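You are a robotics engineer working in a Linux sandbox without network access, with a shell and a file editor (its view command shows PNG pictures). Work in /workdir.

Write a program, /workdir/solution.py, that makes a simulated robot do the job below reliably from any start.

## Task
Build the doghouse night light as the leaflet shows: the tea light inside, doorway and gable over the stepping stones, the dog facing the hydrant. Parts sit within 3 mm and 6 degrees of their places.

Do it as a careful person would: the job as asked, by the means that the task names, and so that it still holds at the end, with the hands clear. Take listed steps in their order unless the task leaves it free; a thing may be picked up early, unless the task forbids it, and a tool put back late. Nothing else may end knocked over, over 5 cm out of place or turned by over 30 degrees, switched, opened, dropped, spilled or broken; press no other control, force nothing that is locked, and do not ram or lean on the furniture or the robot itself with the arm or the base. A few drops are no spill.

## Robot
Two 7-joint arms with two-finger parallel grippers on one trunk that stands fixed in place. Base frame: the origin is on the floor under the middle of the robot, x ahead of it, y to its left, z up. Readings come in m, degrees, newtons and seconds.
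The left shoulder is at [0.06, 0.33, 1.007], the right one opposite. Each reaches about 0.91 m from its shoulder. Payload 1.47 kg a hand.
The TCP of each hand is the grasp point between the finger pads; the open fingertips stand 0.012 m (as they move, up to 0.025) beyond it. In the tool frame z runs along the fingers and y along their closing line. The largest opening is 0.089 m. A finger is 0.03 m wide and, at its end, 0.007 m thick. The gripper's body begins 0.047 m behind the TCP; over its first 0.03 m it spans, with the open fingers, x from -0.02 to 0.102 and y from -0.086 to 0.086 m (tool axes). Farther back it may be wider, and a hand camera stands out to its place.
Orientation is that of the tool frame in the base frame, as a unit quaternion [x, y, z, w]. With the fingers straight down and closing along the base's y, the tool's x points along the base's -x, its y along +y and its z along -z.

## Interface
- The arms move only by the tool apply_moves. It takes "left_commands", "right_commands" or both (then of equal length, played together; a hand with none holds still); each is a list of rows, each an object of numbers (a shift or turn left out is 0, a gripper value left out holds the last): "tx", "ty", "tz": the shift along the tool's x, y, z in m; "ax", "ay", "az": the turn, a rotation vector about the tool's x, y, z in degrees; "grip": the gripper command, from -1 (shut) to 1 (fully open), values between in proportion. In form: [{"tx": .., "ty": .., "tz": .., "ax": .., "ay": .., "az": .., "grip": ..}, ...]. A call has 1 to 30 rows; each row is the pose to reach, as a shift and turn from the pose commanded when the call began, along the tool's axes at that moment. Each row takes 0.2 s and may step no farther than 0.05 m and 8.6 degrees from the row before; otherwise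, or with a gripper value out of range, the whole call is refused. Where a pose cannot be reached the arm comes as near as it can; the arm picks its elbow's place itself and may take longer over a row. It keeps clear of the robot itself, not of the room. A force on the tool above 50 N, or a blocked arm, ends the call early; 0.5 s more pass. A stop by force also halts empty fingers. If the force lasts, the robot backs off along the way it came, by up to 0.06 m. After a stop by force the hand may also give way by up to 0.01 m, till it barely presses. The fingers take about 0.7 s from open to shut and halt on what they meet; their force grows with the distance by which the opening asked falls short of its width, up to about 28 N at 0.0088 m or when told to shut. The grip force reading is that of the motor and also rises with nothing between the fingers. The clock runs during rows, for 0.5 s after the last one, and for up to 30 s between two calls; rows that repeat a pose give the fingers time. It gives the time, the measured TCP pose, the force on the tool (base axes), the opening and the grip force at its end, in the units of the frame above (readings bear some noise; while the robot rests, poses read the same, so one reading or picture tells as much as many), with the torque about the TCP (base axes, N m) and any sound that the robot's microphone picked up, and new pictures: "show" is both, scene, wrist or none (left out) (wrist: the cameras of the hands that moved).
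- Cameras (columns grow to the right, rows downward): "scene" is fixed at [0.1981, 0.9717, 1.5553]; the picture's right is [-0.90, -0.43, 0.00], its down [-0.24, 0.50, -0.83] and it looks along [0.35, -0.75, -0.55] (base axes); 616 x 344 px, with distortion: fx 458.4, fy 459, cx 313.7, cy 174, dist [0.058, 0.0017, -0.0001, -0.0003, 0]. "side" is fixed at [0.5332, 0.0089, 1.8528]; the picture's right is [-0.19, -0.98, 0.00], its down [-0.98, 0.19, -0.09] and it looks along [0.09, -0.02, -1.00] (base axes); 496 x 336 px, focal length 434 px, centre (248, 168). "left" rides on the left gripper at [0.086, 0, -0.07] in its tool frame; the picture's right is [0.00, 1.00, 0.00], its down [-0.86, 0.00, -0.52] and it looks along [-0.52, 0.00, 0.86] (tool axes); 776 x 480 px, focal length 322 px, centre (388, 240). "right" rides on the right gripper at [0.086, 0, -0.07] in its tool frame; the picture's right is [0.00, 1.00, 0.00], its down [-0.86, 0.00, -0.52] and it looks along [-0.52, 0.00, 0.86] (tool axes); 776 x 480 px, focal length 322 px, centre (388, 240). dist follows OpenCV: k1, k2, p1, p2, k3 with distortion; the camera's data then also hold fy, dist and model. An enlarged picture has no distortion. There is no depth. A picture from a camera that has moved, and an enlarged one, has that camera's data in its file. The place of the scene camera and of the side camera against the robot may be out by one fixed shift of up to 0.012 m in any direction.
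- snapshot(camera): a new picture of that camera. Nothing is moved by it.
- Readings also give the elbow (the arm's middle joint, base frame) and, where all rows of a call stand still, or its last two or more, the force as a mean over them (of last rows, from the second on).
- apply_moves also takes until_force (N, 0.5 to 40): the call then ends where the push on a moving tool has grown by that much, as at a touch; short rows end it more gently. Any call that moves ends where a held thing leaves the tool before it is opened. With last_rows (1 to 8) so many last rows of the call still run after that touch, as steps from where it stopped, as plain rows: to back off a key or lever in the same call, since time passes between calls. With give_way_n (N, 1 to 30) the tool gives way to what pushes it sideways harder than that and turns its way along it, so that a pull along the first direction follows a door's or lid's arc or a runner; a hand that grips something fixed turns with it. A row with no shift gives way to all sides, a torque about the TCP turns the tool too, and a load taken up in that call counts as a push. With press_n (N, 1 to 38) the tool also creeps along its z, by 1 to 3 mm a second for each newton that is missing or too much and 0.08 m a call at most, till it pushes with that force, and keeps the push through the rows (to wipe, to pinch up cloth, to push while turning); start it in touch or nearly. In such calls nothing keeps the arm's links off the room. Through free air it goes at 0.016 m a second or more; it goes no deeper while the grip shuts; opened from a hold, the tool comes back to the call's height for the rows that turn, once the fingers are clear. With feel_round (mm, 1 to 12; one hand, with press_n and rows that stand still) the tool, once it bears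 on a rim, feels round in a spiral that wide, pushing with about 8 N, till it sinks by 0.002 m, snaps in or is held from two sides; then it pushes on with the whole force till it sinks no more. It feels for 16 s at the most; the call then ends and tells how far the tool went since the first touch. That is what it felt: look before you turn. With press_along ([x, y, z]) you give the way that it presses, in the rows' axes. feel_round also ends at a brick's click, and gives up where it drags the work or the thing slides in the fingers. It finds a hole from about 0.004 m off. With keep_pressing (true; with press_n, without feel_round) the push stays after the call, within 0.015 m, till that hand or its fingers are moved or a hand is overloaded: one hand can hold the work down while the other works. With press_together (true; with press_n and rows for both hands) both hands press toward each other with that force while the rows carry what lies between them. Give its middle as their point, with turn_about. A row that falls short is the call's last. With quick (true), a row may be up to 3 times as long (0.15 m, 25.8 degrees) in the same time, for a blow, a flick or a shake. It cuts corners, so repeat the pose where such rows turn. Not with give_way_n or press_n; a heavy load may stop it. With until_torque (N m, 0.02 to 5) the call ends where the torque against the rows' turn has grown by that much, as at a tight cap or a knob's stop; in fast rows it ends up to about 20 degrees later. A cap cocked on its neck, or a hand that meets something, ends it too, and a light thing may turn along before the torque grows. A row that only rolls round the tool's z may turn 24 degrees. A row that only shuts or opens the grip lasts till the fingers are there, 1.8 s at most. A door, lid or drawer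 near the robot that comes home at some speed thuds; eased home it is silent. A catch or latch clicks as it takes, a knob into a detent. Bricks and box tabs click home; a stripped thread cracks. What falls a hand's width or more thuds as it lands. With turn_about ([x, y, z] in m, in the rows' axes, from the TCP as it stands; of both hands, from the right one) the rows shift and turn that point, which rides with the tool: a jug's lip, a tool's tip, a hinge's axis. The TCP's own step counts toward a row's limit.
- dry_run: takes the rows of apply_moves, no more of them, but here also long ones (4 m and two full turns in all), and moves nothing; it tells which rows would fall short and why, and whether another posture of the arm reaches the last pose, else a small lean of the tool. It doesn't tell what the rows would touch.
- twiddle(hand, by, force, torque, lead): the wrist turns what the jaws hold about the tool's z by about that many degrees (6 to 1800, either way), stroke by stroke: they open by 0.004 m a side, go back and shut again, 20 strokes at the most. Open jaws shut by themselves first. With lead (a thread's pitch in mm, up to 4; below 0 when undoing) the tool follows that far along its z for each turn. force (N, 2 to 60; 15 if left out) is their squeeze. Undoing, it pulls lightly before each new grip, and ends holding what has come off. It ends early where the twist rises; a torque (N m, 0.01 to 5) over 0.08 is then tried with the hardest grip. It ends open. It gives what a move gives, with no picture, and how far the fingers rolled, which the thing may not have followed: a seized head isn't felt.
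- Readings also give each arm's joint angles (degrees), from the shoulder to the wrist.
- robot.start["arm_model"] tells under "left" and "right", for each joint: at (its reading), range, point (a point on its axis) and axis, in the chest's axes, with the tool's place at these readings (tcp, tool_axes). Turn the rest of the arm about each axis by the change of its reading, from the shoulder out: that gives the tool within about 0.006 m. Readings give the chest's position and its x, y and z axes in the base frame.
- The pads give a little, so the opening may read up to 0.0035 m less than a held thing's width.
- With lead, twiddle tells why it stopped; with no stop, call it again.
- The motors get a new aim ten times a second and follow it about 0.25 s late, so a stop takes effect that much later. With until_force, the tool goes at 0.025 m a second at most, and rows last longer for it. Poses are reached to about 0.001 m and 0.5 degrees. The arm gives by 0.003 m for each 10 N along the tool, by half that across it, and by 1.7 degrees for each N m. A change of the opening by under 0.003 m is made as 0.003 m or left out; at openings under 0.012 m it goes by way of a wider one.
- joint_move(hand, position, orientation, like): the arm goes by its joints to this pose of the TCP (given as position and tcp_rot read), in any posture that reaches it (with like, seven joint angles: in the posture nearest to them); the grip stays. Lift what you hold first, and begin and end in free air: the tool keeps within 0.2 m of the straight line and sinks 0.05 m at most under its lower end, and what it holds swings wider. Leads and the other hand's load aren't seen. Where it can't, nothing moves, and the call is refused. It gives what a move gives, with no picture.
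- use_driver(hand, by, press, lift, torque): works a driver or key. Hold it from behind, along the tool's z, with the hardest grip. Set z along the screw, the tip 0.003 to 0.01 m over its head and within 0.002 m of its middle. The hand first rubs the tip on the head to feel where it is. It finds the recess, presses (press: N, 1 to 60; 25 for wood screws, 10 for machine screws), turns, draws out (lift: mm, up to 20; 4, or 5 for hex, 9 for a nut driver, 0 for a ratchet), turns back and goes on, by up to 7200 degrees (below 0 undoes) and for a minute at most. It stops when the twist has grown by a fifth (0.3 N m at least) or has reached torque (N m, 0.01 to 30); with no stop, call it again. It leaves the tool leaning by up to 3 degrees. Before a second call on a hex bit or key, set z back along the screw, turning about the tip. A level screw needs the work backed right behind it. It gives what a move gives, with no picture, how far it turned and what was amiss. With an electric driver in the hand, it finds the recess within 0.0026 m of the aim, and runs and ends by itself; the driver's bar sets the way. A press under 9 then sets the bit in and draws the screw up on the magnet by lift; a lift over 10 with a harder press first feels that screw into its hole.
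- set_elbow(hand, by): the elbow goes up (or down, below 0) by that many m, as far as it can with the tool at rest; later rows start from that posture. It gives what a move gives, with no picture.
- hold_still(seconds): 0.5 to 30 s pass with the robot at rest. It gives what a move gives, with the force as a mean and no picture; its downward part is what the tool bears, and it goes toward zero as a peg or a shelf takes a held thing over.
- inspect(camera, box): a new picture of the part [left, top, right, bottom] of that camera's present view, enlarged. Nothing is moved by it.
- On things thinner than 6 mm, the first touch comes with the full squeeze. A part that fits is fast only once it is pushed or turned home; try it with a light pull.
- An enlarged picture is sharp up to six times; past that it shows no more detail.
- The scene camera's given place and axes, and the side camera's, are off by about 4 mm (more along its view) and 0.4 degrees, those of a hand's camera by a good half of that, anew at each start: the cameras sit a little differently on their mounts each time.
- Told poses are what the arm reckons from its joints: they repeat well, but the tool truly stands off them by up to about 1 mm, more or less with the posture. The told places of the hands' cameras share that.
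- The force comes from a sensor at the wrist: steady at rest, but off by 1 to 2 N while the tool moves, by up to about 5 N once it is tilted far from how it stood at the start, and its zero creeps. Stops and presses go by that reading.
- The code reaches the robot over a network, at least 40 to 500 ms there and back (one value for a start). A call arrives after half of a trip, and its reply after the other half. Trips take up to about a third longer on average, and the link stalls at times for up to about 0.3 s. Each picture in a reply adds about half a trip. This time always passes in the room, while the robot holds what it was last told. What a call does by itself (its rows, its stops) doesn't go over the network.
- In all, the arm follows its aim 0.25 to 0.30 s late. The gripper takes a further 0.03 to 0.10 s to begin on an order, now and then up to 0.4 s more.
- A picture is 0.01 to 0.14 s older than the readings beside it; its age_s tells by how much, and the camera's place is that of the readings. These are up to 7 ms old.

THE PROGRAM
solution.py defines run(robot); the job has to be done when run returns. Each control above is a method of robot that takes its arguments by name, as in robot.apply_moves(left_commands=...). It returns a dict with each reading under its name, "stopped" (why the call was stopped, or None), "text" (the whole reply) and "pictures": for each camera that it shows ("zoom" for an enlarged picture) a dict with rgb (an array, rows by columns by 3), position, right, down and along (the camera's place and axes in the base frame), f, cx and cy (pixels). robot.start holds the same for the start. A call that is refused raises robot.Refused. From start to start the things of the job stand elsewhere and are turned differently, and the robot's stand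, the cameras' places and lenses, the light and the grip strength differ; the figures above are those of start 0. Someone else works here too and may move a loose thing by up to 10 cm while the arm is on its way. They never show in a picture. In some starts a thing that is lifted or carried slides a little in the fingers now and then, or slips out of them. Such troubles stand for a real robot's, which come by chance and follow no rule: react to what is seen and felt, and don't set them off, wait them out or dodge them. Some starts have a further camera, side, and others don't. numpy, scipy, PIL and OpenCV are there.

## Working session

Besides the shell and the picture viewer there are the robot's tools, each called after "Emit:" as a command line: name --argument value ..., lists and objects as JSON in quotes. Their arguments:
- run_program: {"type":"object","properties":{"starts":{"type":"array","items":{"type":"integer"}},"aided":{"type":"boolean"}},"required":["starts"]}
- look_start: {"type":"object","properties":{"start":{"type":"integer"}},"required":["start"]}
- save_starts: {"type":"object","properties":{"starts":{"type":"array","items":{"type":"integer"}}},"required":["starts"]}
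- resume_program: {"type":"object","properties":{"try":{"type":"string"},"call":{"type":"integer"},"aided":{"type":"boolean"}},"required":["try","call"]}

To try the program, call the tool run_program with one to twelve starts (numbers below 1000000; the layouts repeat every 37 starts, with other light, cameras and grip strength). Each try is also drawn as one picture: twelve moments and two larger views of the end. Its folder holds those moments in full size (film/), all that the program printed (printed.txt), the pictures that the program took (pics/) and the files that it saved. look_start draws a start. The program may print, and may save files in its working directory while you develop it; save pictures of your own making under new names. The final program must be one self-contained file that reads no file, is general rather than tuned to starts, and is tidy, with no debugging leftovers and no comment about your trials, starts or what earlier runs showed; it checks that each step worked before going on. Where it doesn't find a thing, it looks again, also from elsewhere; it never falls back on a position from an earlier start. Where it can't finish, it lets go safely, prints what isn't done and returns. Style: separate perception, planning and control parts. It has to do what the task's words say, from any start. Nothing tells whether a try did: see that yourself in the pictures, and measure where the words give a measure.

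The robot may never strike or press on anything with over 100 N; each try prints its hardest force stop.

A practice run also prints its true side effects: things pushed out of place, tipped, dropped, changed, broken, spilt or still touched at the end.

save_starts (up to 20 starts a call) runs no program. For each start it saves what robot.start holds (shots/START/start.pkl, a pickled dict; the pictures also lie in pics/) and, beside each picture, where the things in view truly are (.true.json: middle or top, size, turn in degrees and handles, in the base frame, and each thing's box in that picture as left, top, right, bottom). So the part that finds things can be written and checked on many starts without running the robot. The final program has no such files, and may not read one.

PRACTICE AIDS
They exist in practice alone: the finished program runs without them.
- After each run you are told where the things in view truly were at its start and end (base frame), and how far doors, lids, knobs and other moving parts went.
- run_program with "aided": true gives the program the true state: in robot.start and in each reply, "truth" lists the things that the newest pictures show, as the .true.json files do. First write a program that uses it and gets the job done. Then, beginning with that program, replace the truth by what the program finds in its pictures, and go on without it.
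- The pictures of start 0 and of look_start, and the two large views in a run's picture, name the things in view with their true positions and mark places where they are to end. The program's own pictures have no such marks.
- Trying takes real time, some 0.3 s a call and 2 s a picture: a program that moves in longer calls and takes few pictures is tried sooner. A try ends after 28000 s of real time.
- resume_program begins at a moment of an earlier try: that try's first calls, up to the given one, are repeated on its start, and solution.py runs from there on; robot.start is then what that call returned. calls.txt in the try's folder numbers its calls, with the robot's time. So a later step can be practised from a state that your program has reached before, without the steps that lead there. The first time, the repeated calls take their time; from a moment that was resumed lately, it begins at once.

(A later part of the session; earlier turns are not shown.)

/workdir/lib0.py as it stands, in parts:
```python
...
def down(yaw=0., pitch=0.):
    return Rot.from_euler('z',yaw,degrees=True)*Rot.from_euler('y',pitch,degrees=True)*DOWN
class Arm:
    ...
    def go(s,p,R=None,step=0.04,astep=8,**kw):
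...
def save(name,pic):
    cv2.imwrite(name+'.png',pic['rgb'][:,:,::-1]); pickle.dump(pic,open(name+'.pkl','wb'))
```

Emit:
run_program --starts '[0]' --aided true

```text
start 0: the program ran to its end; ended at 4 s after 4 calls; force stops 0; side effects: none; picture: runs/004_start0/film.png
truly, at the start (base frame, m): house post middle [0.745, -0.19, 0.794], turned -90.0 degrees; house post middle [0.745, -0.24, 0.794], turned -90.0 degrees; house post middle [0.745, -0.29, 0.794], turned -90.0 degrees; house post middle [0.745, -0.34, 0.794], turned -90.0 degrees; fence post middle [0.809, -0.265, 0.765], turned 64.0 degrees; fence post middle [0.689, -0.184, 0.776], turned -137.0 degrees; window wall middle [0.74, 0.155, 0.785], turned -90.0 degrees; window wall middle [0.74, 0.25, 0.785], turned -90.0 degrees; window wall middle [0.74, 0.345, 0.785], turned -90.0 degrees; doorway wall middle [0.655, 0.155, 0.785], turned -90.0 degrees; picket fence middle [0.655, 0.25, 0.77], turned -90.0 degrees; picket fence middle [0.655, 0.345, 0.77], turned -90.0 degrees; picket fence middle [0.565, 0.155, 0.77], turned -90.0 degrees; wooden dog middle [0.698, 0.264, 0.775], turned 110.0 degrees; bone sign middle [0.565, 0.345, 0.772], turned -90.0 degrees; doghouse roof middle [0.527, -0.257, 0.781], turned -155.0 degrees
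truly, at the end (base frame, m): house post middle [0.745, -0.19, 0.794], turned -90.0 degrees; house post middle [0.745, -0.24, 0.794], turned -90.0 degrees; house post middle [0.745, -0.29, 0.794], turned -90.0 degrees; house post middle [0.745, -0.34, 0.794], turned -90.0 degrees; fence post middle [0.809, -0.265, 0.765], turned 64.0 degrees; fence post middle [0.689, -0.184, 0.776], turned -137.0 degrees; window wall middle [0.74, 0.155, 0.785], turned -90.0 degrees; window wall middle [0.74, 0.25, 0.785], turned -90.0 degrees; window wall middle [0.74, 0.345, 0.785], turned -90.0 degrees; doorway wall middle [0.655, 0.155, 0.785], turned -90.0 degrees; picket fence middle [0.655, 0.25, 0.77], turned -90.0 degrees; picket fence middle [0.655, 0.345, 0.77], turned -90.0 degrees; picket fence middle [0.565, 0.155, 0.77], turned -90.0 degrees; wooden dog middle [0.698, 0.264, 0.775], turned 110.0 degrees; bone sign middle [0.565, 0.345, 0.772], turned -90.0 degrees; doghouse roof middle [0.527, -0.257, 0.781], turned -155.0 degrees
wall', 'centre': [0.655, 0.155, 0.785], 'size': [0.065, 0.005, 0.065], 'yaw': -90.0, 'tilt': 0, 'foot_top_z': [0.753, 0.818]}, {'name': 'picket fence', 'centre': [0.655, 0.25, 0.77], 'size': [0.065, 0.005, 0.034], 'yaw': -90.0, 'tilt': 0, 'foot_top_z': [0.753, 0.787]}, {'name': 'picket fence', 'centre': [0.655, 0.345, 0.77], 'size': [0.065, 0.005, 0.034], 'yaw': -90.0, 'tilt': 0, 'foot_top_z': [0.753, 0.787]}, {'name': 'picket fence', 'centre': [0.565, 0.155, 0.77], 'size': [0.065, 0.005, 0.034], 'yaw': -90.0, 'tilt': 0, 'foot_top_z': [0.753, 0.787]}, {'name': 'wooden dog', 'centre': [0.698, 0.264, 0.775], 'size': [0.059, 0.014, 0.049], 'yaw': 110.0, 'tilt': 0, 'foot_top_z': [0.751, 0.8]}, {'name': 'bone sign', 'centre': [0.565, 0.345, 0.772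], 'size': [0.055, 0.012, 0.032], 'yaw': -90.0, 'tilt': 0, 'foot_top_z': [0.756, 0.788]}, {'name': 'doghouse roof', 'centre': [0.527, -0.257, 0.781], 'size': [0.108, 0.104, 0.06], 'yaw': -155.0, 'tilt': 0, 'foot_top_z': [0.751, 0.811]}]
go [0.66 0.12 0.98] err [-0.0002 -0.0001 -0.0001] None 2.4
time_s: 2.4
left_position: [0.6598, 0.1199, 0.9799]
left_tcp_rot: [0.0, 0.976, 0.001, 0.217]
left_ft_force: [0.4, 0.1, -0.6]
left_moment: [-0.01, 0.02, -0.02]
left_grip_width: 0.0888
left_grip_force: 0.0
left_joint angles: [41.5, 17.1, -22.2, 103.3, -4.3, 37.5, -155.6]
left_elbow: [0.172, 0.2569, 1.273]
right_position: [0.3877, -0.2531, 1.0749]
right_tcp_rot: [0.001, 1.0, 0.0, 0.0]
right_ft_force: [0.0, 0.1, 0.2]
right_moment: [-0.02, 0.0, 0.01]
right_grip_width: 0.0888
right_grip_force: 0.1
right_joint angles: [63.3, -36.6, -35.8, 124.4, -20.4, 86.9, -145.5]
right_elbow: [0.0241, -0.469, 1.2679]
left joints allow a turn about the tool's z of: [20.0, -360.0]
chest position: [0.0, 0.0001, 1.007]
chest axes: [[1.0, 0.0, 0.0], [0.0, 1.0, 0.0], [0.0, 0.0, 1.0]]
taken
dict_keys(['stopped', 'text', 'taken', 'truth', 'pictures'])
1.60 times; it has an f, cx and cy of its own
{'position': array([0.5531, 0.1207, 1.0077]), 'right': array([-5.e-04,  1.e+00, -2.e-04]), 'down': array([5.546e-01, 5.000e-04, 8.321e-01]), 'along': array([ 8.321e-01,  3.000e-04, -5.546e-01]), 'f': 515.3, 'cx': 368.8, 'cy': 288.0, 'age_s': 0.102} (480, 776, 3)
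5.97 times; it has an f, cx and cy of its own
{'position': array([0.5531, 0.1207, 1.0076]), 'right': array([-6.e-04,  1.e+00, -1.e-04]), 'down': array([5.546e-01, 4.000e-04, 8.321e-01]), 'along': array([ 8.321e-01,  4.000e-04, -5.546e-01]), 'f': 1922.4, 'cx': 525.3, 'cy': 836.9, 'age_s': 0.13} (480, 776, 3)
```

```bash
cd /workdir && ls . runs/004_start0 runs/004_start0/pics && python3 -c "
import cv2
im=cv2.imread('runs/004_start0/a0.png'); cv2.imwrite('tmp/v.png',im[::-1,::-1])"
```

```text
.:
lib0.py
pics
runs
shots
solution.py
start0
tmp

runs/004_start0:
a0.pkl
a0.png
a1.pkl
a1.png
a2.pkl
a2.png
calls.txt
film
film.png
pics
printed.txt
solution.py

runs/004_start0/pics:
000_left.json
000_left.png
000_right.json
000_right.png
000_scene.json
000_scene.png
000_side.json
000_side.png
002_left.json
002_left.png
003_zoom.json
003_zoom.png
004_zoom.json
004_zoom.png
```

View /workdir/tmp/v.png

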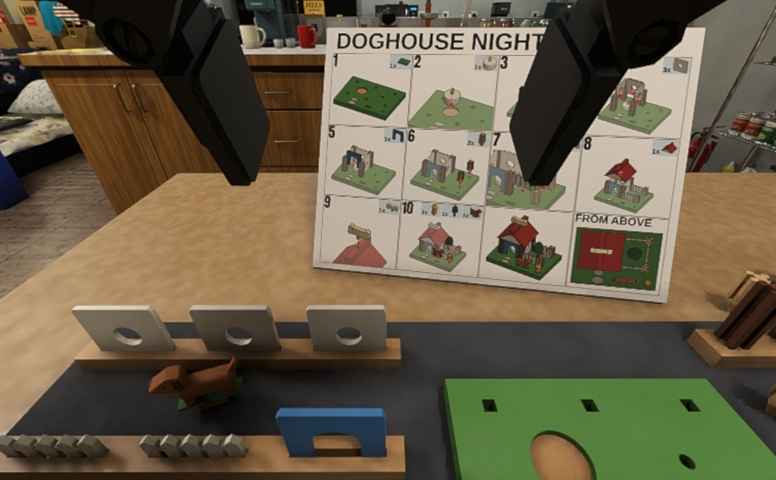

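```bash
cd /workdir && cat lib0.py > solution.py; cat >> solution.py <<'EOF'
def run(robot):
    L=Arm(robot,'left')
    res=L.go([0.72,0.04,1.06],down(0,-45))
    r=robot.snapshot(camera='left')
    save('a0',r['pictures']['left'])
    k=0
    for y in (40,120,200):
      for x in (240,360,480):
        r=robot.inspect(camera='left',box=[x,y,x+130,y+80]); save(f'z{k}',r['pictures']['zoom']); k+=1
    for y in (40,):
      for x in (120,):
        pass
EOF
```

```text
(no output)
```

Emit:
run_program --starts '[0]'

```text
start 0: the program ran to its end; ended at 7 s after 11 calls; force stops 0; side effects: none; picture: runs/005_start0/film.png
truly, at the start (base frame, m): house post middle [0.745, -0.19, 0.794], turned -90.0 degrees; house post middle [0.745, -0.24, 0.794], turned -90.0 degrees; house post middle [0.745, -0.29, 0.794], turned -90.0 degrees; house post middle [0.745, -0.34, 0.794], turned -90.0 degrees; fence post middle [0.809, -0.265, 0.765], turned 64.0 degrees; fence post middle [0.689, -0.184, 0.776], turned -137.0 degrees; window wall middle [0.74, 0.155, 0.785], turned -90.0 degrees; window wall middle [0.74, 0.25, 0.785], turned -90.0 degrees; window wall middle [0.74, 0.345, 0.785], turned -90.0 degrees; doorway wall middle [0.655, 0.155, 0.785], turned -90.0 degrees; picket fence middle [0.655, 0.25, 0.77], turned -90.0 degrees; picket fence middle [0.655, 0.345, 0.77], turned -90.0 degrees; picket fence middle [0.565, 0.155, 0.77], turned -90.0 degrees; wooden dog middle [0.698, 0.264, 0.775], turned 110.0 degrees; bone sign middle [0.565, 0.345, 0.772], turned -90.0 degrees; doghouse roof middle [0.527, -0.257, 0.781], turned -155.0 degrees
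truly, at the end (base frame, m): house post middle [0.745, -0.19, 0.794], turned -90.0 degrees; house post middle [0.745, -0.24, 0.794], turned -90.0 degrees; house post middle [0.745, -0.29, 0.794], turned -90.0 degrees; house post middle [0.745, -0.34, 0.794], turned -90.0 degrees; fence post middle [0.809, -0.265, 0.765], turned 64.0 degrees; fence post middle [0.689, -0.184, 0.776], turned -137.0 degrees; window wall middle [0.74, 0.155, 0.785], turned -90.0 degrees; window wall middle [0.74, 0.25, 0.785], turned -90.0 degrees; window wall middle [0.74, 0.345, 0.785], turned -90.0 degrees; doorway wall middle [0.655, 0.155, 0.785], turned -90.0 degrees; picket fence middle [0.655, 0.25, 0.77], turned -90.0 degrees; picket fence middle [0.655, 0.345, 0.77], turned -90.0 degrees; picket fence middle [0.565, 0.155, 0.77], turned -90.0 degrees; wooden dog middle [0.698, 0.264, 0.775], turned 110.0 degrees; bone sign middle [0.565, 0.345, 0.772], turned -90.0 degrees; doghouse roof middle [0.527, -0.257, 0.781], turned -155.0 degrees
go [0.72 0.04 1.06] err [ 0.     -0.0004 -0.0009] None 2.7
```

View /workdir/runs/005_start0/a0.png

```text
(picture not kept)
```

```bash
cd /workdir && cat lib0.py > solution.py; cat >> solution.py <<'EOF'
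def run(robot):
    L=Arm(robot,'left')
    res=L.go([0.72,0.04,1.045],down(0,-42))
    r=robot.snapshot(camera='left')
    save('a0',r['pictures']['left'])
    k=0
    for y in (0,100,200):
      for x in (100,260,420):
        r=robot.inspect(camera='left',box=[x,y,x+162,y+100]); save(f'z{k}',r['pictures']['zoom']); k+=1
EOF
cat > stitch.py <<'EOF'
import sys,pickle,glob,cv2,numpy as np
d=sys.argv[1]; S=4.8
out=np.zeros((int(300*S),int(490*S),3),np.uint8)
for f in sorted(glob.glob(d+'/z*.pkl')):
    p=pickle.load(open(f,'rb')); k=322.1*S/p['f']
    M=np.array([[k,0,(388-100)*S-k*p['cx']],[0,k,240*S-k*p['cy']]])
    w=cv2.warpAffine(p['rgb'][:,:,::-1],M,out.shape[1::-1],flags=cv2.INTER_CUBIC); m=cv2.warpAffine(np.ones(p['rgb'].shape[:2],np.uint8),M,out.shape[1::-1],flags=0)
    out[m>0]=w[m>0]
out=out[::-1,::-1]
cv2.imwrite('tmp/leaf.png',out)
h,w=out.shape[:2]
cv2.imwrite('tmp/leafA.png',out[:int(h*.7),:w//2+100]);cv2.imwrite('tmp/leafB.png',out[:int(h*.7),w//2-100:]);cv2.imwrite('tmp/leafC.png',out[int(h*.62):,200:])
EOF
```

```text
(no output)
```

Emit:
run_program --starts '[0]'

```text
start 0: the program ran to its end; ended at 7 s after 11 calls; force stops 0; side effects: none; picture: runs/006_start0/film.png
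truly, at the start (base frame, m): house post middle [0.745, -0.19, 0.794], turned -90.0 degrees; house post middle [0.745, -0.24, 0.794], turned -90.0 degrees; house post middle [0.745, -0.29, 0.794], turned -90.0 degrees; house post middle [0.745, -0.34, 0.794], turned -90.0 degrees; fence post middle [0.809, -0.265, 0.765], turned 64.0 degrees; fence post middle [0.689, -0.184, 0.776], turned -137.0 degrees; window wall middle [0.74, 0.155, 0.785], turned -90.0 degrees; window wall middle [0.74, 0.25, 0.785], turned -90.0 degrees; window wall middle [0.74, 0.345, 0.785], turned -90.0 degrees; doorway wall middle [0.655, 0.155, 0.785], turned -90.0 degrees; picket fence middle [0.655, 0.25, 0.77], turned -90.0 degrees; picket fence middle [0.655, 0.345, 0.77], turned -90.0 degrees; picket fence middle [0.565, 0.155, 0.77], turned -90.0 degrees; wooden dog middle [0.698, 0.264, 0.775], turned 110.0 degrees; bone sign middle [0.565, 0.345, 0.772], turned -90.0 degrees; doghouse roof middle [0.527, -0.257, 0.781], turned -155.0 degrees
truly, at the end (base frame, m): house post middle [0.745, -0.19, 0.794], turned -90.0 degrees; house post middle [0.745, -0.24, 0.794], turned -90.0 degrees; house post middle [0.745, -0.29, 0.794], turned -90.0 degrees; house post middle [0.745, -0.34, 0.794], turned -90.0 degrees; fence post middle [0.809, -0.265, 0.765], turned 64.0 degrees; fence post middle [0.689, -0.184, 0.776], turned -137.0 degrees; window wall middle [0.74, 0.155, 0.785], turned -90.0 degrees; window wall middle [0.74, 0.25, 0.785], turned -90.0 degrees; window wall middle [0.74, 0.345, 0.785], turned -90.0 degrees; doorway wall middle [0.655, 0.155, 0.785], turned -90.0 degrees; picket fence middle [0.655, 0.25, 0.77], turned -90.0 degrees; picket fence middle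 [0.655, 0.345, 0.77], turned -90.0 degrees; picket fence middle [0.565, 0.155, 0.77], turned -90.0 degrees; wooden dog middle [0.698, 0.264, 0.775], turned 110.0 degrees; bone sign middle [0.565, 0.345, 0.772], turned -90.0 degrees; doghouse roof middle [0.527, -0.257, 0.781], turned -155.0 degrees
go [0.72  0.04  1.045] err [-0.0001 -0.     -0.0006] None 2.7
```

```bash
cd /workdir && python3 stitch.py runs/006_start0
```

```text
(no output)
```

View /workdir/tmp/leafA.png

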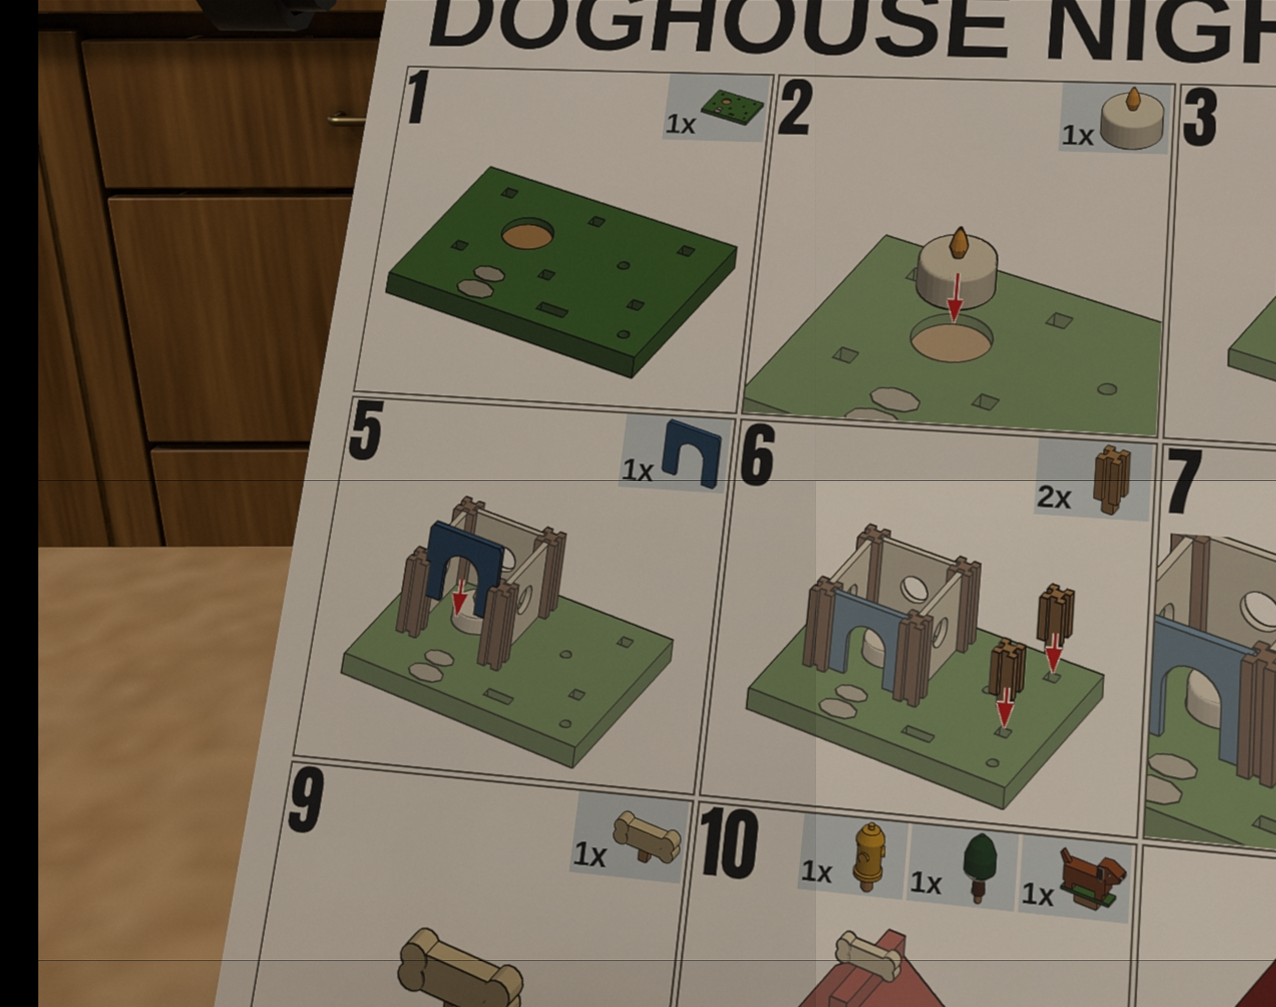

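View /workdir/tmp/leafB.png

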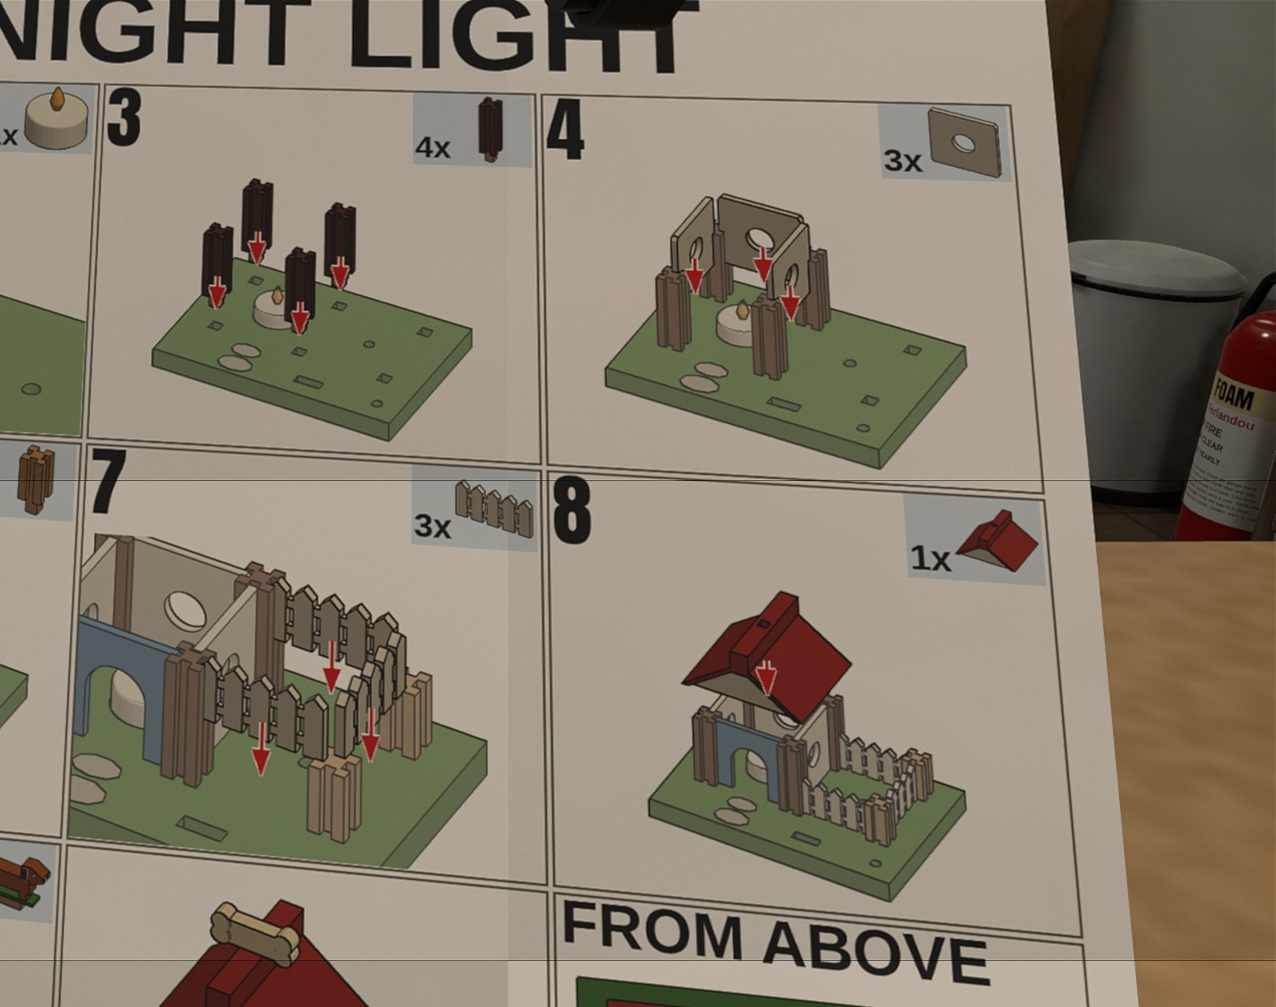

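View /workdir/tmp/leafC.png

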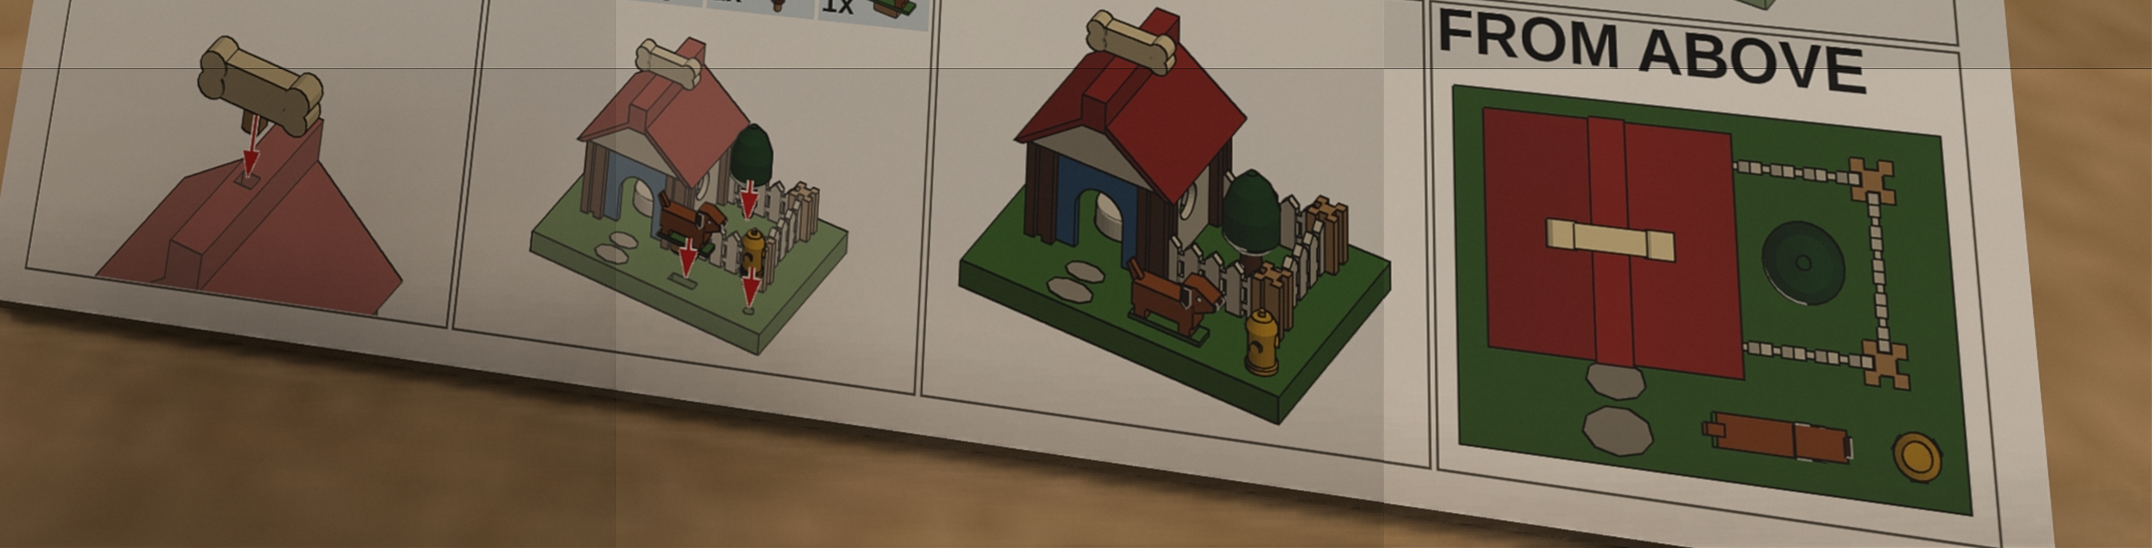

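```bash
cd /workdir && cat >> lib0.py <<'EOF'
def proj(pic,P):
    d=np.asarray(P,float)-pic['position']; z=d@pic['along']
    return np.stack([pic['cx']+pic['f']*(d@pic['right'])/z, pic['cy']+pic['f']*(d@pic['down'])/z],-1)
CAM=np.array([0.086,0,-0.07]); AL=np.array([-0.518,0,0.8554]); DN=np.array([-0.8554,0,-0.518])
def view(A,name,T,yaw,pitch,d,size,flip=False,off=0.):
    R=down(yaw,pitch)
    if flip: R=R*Rot.from_euler('z',180,degrees=True)
    ray=AL-off*DN; ray/=np.linalg.norm(ray)
    p=np.array(T)-R.apply(CAM+d*ray)
    hi=max(A.p[2],p[2],0.93)
    A.go([A.p[0],A.p[1],hi]); A.go([p[0],p[1],hi],R); res=A.go(p,R)
    Rm=Rot.from_quat(res[A.side+'_tcp_rot']); c=np.array(res[A.side+'_position'])+Rm.apply(CAM)
    pic=dict(position=c,right=Rm.apply([0,1,0]),down=Rm.apply(DN),along=Rm.apply(AL),f=322.,cx=388,cy=240)
    u=proj(pic,T); h=max(40,322*size/d/2); w=h*776/480
    r=A.r.inspect(camera=A.side,box=[int(max(0,u[0]-w)),int(max(0,u[1]-h)),int(min(776,u[0]+w)),int(min(480,u[1]+h))])
    save(name,r['pictures']['zoom'])
EOF
cat lib0.py > solution.py; cat >> solution.py <<'EOF'
def run(robot):
    L=Arm(robot,'left'); R=Arm(robot,'right')
    view(L,'base0',[0.63,0.0,0.765],0,15,0.25,0.2,off=0.2)
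    view(L,'base1',[0.63,0.0,0.765],-40,-10,0.25,0.2,off=0.2)
    view(L,'wall0',[0.74,0.155,0.785],0,-25,0.22,0.09)
    view(L,'door0',[0.655,0.155,0.785],0,-25,0.22,0.09)
    view(L,'fence0',[0.565,0.155,0.77],0,-25,0.2,0.06)
    view(L,'fence1',[0.565,0.155,0.77],-50,0,0.2,0.06)
    view(L,'bone0',[0.565,0.345,0.775],0,-25,0.2,0.06)
    view(L,'bone1',[0.565,0.345,0.775],50,0,0.2,0.06)
    view(L,'dog0',[0.698,0.264,0.775],0,-15,0.22,0.07)
    view(L,'dog1',[0.698,0.264,0.775],-60,0,0.22,0.07)
    view(R,'post0',[0.745,-0.29,0.795],0,-25,0.22,0.1)
    view(R,'post1',[0.745,-0.29,0.825],0,15,0.2,0.06)
    view(R,'fpost0',[0.689,-0.184,0.776],0,-20,0.22,0.06)
    view(R,'fpost1',[0.689,-0.184,0.786],0,15,0.2,0.06)
    view(R,'roof0',[0.527,-0.257,0.78],0,0,0.25,0.15)
    view(R,'roof1',[0.527,-0.257,0.78],-65,-20,0.25,0.12)
    view(R,'tea0',[0.67,-0.45,0.76],0,-25,0.22,0.1)
    view(R,'hyd0',[0.70,-0.285,0.77],0,-25,0.22,0.08)
    view(R,'tree0',[0.83,-0.37,0.77],0,-15,0.26,0.12)
EOF
```

```text
(no output)
```

Emit:
run_program --starts '[0]'

```text
start 0: the program ran to its end; ended at 97 s after 76 calls; force stops 0; side effects: none; picture: runs/007_start0/film.png
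truly, at the start (base frame, m): house post middle [0.745, -0.19, 0.794], turned -90.0 degrees; house post middle [0.745, -0.24, 0.794], turned -90.0 degrees; house post middle [0.745, -0.29, 0.794], turned -90.0 degrees; house post middle [0.745, -0.34, 0.794], turned -90.0 degrees; fence post middle [0.809, -0.265, 0.765], turned 64.0 degrees; fence post middle [0.689, -0.184, 0.776], turned -137.0 degrees; window wall middle [0.74, 0.155, 0.785], turned -90.0 degrees; window wall middle [0.74, 0.25, 0.785], turned -90.0 degrees; window wall middle [0.74, 0.345, 0.785], turned -90.0 degrees; doorway wall middle [0.655, 0.155, 0.785], turned -90.0 degrees; picket fence middle [0.655, 0.25, 0.77], turned -90.0 degrees; picket fence middle [0.655, 0.345, 0.77], turned -90.0 degrees; picket fence middle [0.565, 0.155, 0.77], turned -90.0 degrees; wooden dog middle [0.698, 0.264, 0.775], turned 110.0 degrees; bone sign middle [0.565, 0.345, 0.772], turned -90.0 degrees; doghouse roof middle [0.527, -0.257, 0.781], turned -155.0 degrees
truly, at the end (base frame, m): house post middle [0.745, -0.19, 0.794], turned -90.0 degrees; house post middle [0.745, -0.24, 0.794], turned -90.0 degrees; house post middle [0.745, -0.29, 0.794], turned -90.0 degrees; house post middle [0.745, -0.34, 0.794], turned -90.0 degrees; fence post middle [0.809, -0.265, 0.765], turned 64.0 degrees; fence post middle [0.689, -0.184, 0.776], turned -137.0 degrees; window wall middle [0.74, 0.155, 0.785], turned -90.0 degrees; window wall middle [0.74, 0.25, 0.785], turned -90.0 degrees; window wall middle [0.74, 0.345, 0.785], turned -90.0 degrees; doorway wall middle [0.655, 0.155, 0.785], turned -90.0 degrees; picket fence middle [0.655, 0.25, 0.77], turned -90.0 degrees; picket fence middle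 [0.655, 0.345, 0.77], turned -90.0 degrees; picket fence middle [0.565, 0.155, 0.77], turned -90.0 degrees; wooden dog middle [0.698, 0.264, 0.775], turned 110.0 degrees; bone sign middle [0.565, 0.345, 0.772], turned -90.0 degrees; doghouse roof middle [0.575, -0.213, 0.781], turned -154.0 degrees
8592] err [-0.0469  0.0355 -0.0107] None 35.0
go [0.5063 0.345  0.93  ] err [-0.0513  0.0351 -0.0096] None 36.9
go [0.5537 0.3315 0.93  ] err [-0.0512  0.0352 -0.007 ] None 39.3
go [0.5537 0.3315 0.8761] err [-0.048   0.0356 -0.0076] None 40.5
go [0.5537 0.3315 0.93  ] err [-0.0516  0.0356 -0.0068] None 42.2
go [0.6404 0.264  0.93  ] err [-0.0512  0.0355 -0.0021] None 44.4
go [0.6404 0.264  0.8819] err [-0.0491  0.035  -0.002 ] None 45.6
go [0.6404 0.264  0.93  ] err [-0.0514  0.0357 -0.002 ] None 47.3
go [0.684  0.2882 0.93  ] err [-0.0664  0.0274 -0.0004] None 49.4
go [0.684  0.2882 0.8932] err [-0.0606  0.025   0.0005] None 50.5
go [ 0.3876 -0.253   1.0749] err [0.     0.0002 0.    ] None 52.0
go [ 0.6697 -0.29    1.0749] err [ 0.0006  0.0002 -0.0003] None 55.1
go [ 0.6697 -0.29    0.8903] err [-0.0001  0.0006 -0.0007] None 57.1
go [ 0.6697 -0.29    0.93  ] err [ 0.0005 -0.0002 -0.0004] None 58.6
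go [ 0.7542 -0.29    0.93  ] err [-0.0203  0.0006 -0.0007] None 60.5
go [ 0.7542 -0.29    0.9272] err [-0.0205  0.0005  0.0002] None 61.6
go [ 0.7542 -0.29    0.93  ] err [-0.0203  0.0006 -0.0004] None 63.0
go [ 0.6223 -0.184   0.93  ] err [-0.019   0.0002 -0.0218] None 65.2
go [ 0.6223 -0.184   0.8775] err [-0.0095  0.001  -0.022 ] None 66.4
go [ 0.6223 -0.184   0.93  ] err [-0.0191 -0.0001 -0.0216] None 68.1
go [ 0.6982 -0.184   0.93  ] err [-0.0201  0.0005 -0.0099] None 69.9
go [ 0.6982 -0.184   0.8882] err [-0.0121  0.0007 -0.0086] None 71.2
go [ 0.6982 -0.184   0.93  ] err [-0.0204  0.001  -0.0094] None 72.9
go [ 0.4835 -0.257   0.93  ] err [-0.0169  0.0003 -0.0455] None 75.1
go [ 0.4835 -0.257   0.9238] err [-0.0155  0.0008 -0.0457] None 76.1
go [ 0.4835 -0.257   0.93  ] err [-0.0163  0.     -0.0454] None 77.6
go [ 0.4889 -0.1754  0.93  ] err [-0.0168 -0.     -0.0443] None 80.4
go [ 0.4889 -0.1754  0.9003] err [-0.0116  0.0004 -0.0443] None 81.5
go [ 0.4889 -0.1754  0.93  ] err [-0.0164  0.0006 -0.0439] None 83.0
go [ 0.5947 -0.45    0.93  ] err [-0.0182 -0.0002 -0.0275] None 85.6
go [ 0.5947 -0.45    0.8553] err [-0.0054  0.0009 -0.0262] None 86.8
go [ 0.5947 -0.45    0.93  ] err [-0.0179  0.0007 -0.0269] None 88.7
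go [ 0.6247 -0.285   0.93  ] err [-0.018   0.0008 -0.022 ] None 90.5
go [ 0.6247 -0.285   0.8653] err [-0.008   0.0008 -0.0211] None 91.8
go [ 0.6247 -0.285   0.93  ] err [-0.019   0.0004 -0.0216] None 93.5
go [ 0.7435 -0.37    0.93  ] err [-0.0198  0.0009 -0.0023] None 95.1
go [ 0.7435 -0.37    0.9046] err [-0.0161  0.001  -0.0017] None 96.3
```

```bash
cd /workdir && cat > mos.py <<'EOF'
import sys,cv2,numpy as np
# mos.py out cols flip files...
out,cols,flip=sys.argv[1],int(sys.argv[2]),int(sys.argv[3]); ims=[]
for f in sys.argv[4:]:
    im=cv2.imread(f)
    if flip: im=im[::-1,::-1].copy()
    c=np.zeros((480,776,3),np.uint8); h,w=im.shape[:2]; k=min(776/w,480/h); im=cv2.resize(im,None,fx=k,fy=k) if abs(k-1)>.01 else im
    c[:im.shape[0],:im.shape[1]]=im[:480,:776]; cv2.putText(c,f.split('/')[-1],(5,18),0,0.6,(0,255,255),1); ims.append(c)
while len(ims)%cols: ims.append(np.zeros_like(ims[0]))
cv2.imwrite(out,np.vstack([np.hstack(ims[i:i+cols]) for i in range(0,len(ims),cols)]))
EOF
cd runs/007_start0; head -30 printed.txt; python3 ../../mos.py ../../tmp/m1.png 2 1 base0.png base1.png wall0.png door0.png fence0.png fence1.png;  python3 ../../mos.py ../../tmp/m2.png 2 1 post0.png post1.png fpost0.png fpost1.png roof0.png roof1.png; python3 ../../mos.py ../../tmp/m3.png 2 1 tea0.png hyd0.png tree0.png bone0.png dog0.png dog1.png
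```

```text
go [0.4376 0.1503 0.9972] err [0.     0.0001 0.    ] None 1.1
go [0.6737 0.     0.9972] err [-0.0559  0.0355 -0.0008] None 3.4
go [0.6737 0.     0.9242] err [-0.0509  0.0353  0.0012] None 4.7
go [0.6737 0.     0.93  ] err [-0.0514  0.0353  0.0002] None 6.2
go [0.6088 0.0178 0.93  ] err [-0.0514  0.0356 -0.0043] None 8.3
go [0.6088 0.0178 0.9277] err [-0.0514  0.0357 -0.0042] None 9.3
go [0.6088 0.0178 0.93  ] err [-0.0515  0.0358 -0.0042] None 10.8
go [0.6647 0.155  0.93  ] err [-0.0519  0.0344 -0.0006] None 12.9
go [0.6647 0.155  0.8803] err [-0.0485  0.035  -0.0002] None 14.1
go [0.6647 0.155  0.93  ] err [-0.0514  0.0351 -0.0006] None 15.9
go [0.5797 0.155  0.93  ] err [-0.0511  0.0357 -0.0051] None 17.5
go [0.5797 0.155  0.8803] err [-0.048   0.0352 -0.0048] None 18.8
go [0.5797 0.155  0.93  ] err [-0.0509  0.0352 -0.0057] None 20.5
go [0.5063 0.155  0.93  ] err [-0.0509  0.0358 -0.0099] None 21.7
go [0.5063 0.155  0.8542] err [-0.0459  0.0351 -0.01  ] None 23.0
go [0.5063 0.155  0.93  ] err [-0.0511  0.0353 -0.0101] None 24.7
go [0.5537 0.1685 0.93  ] err [-0.0516  0.0353 -0.0075] None 27.8
go [0.5537 0.1685 0.8711] err [-0.0478  0.0353 -0.0071] None 29.9
go [0.5537 0.1685 0.93  ] err [-0.051   0.0354 -0.0069] None 31.6
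go [0.5063 0.345  0.93  ] err [-0.0517  0.0358 -0.0098] None 33.8
go [0.5063 0.345  0.8592] err [-0.0469  0.0355 -0.0107] None 35.0
go [0.5063 0.345  0.93  ] err [-0.0513  0.0351 -0.0096] None 36.9
go [0.5537 0.3315 0.93  ] err [-0.0512  0.0352 -0.007 ] None 39.3
go [0.5537 0.3315 0.8761] err [-0.048   0.0356 -0.0076] None 40.5
go [0.5537 0.3315 0.93  ] err [-0.0516  0.0356 -0.0068] None 42.2
go [0.6404 0.264  0.93  ] err [-0.0512  0.0355 -0.0021] None 44.4
go [0.6404 0.264  0.8819] err [-0.0491  0.035  -0.002 ] None 45.6
go [0.6404 0.264  0.93  ] err [-0.0514  0.0357 -0.002 ] None 47.3
go [0.684  0.2882 0.93  ] err [-0.0664  0.0274 -0.0004] None 49.4
go [0.684  0.2882 0.8932] err [-0.0606  0.025   0.0005] None 50.5
```

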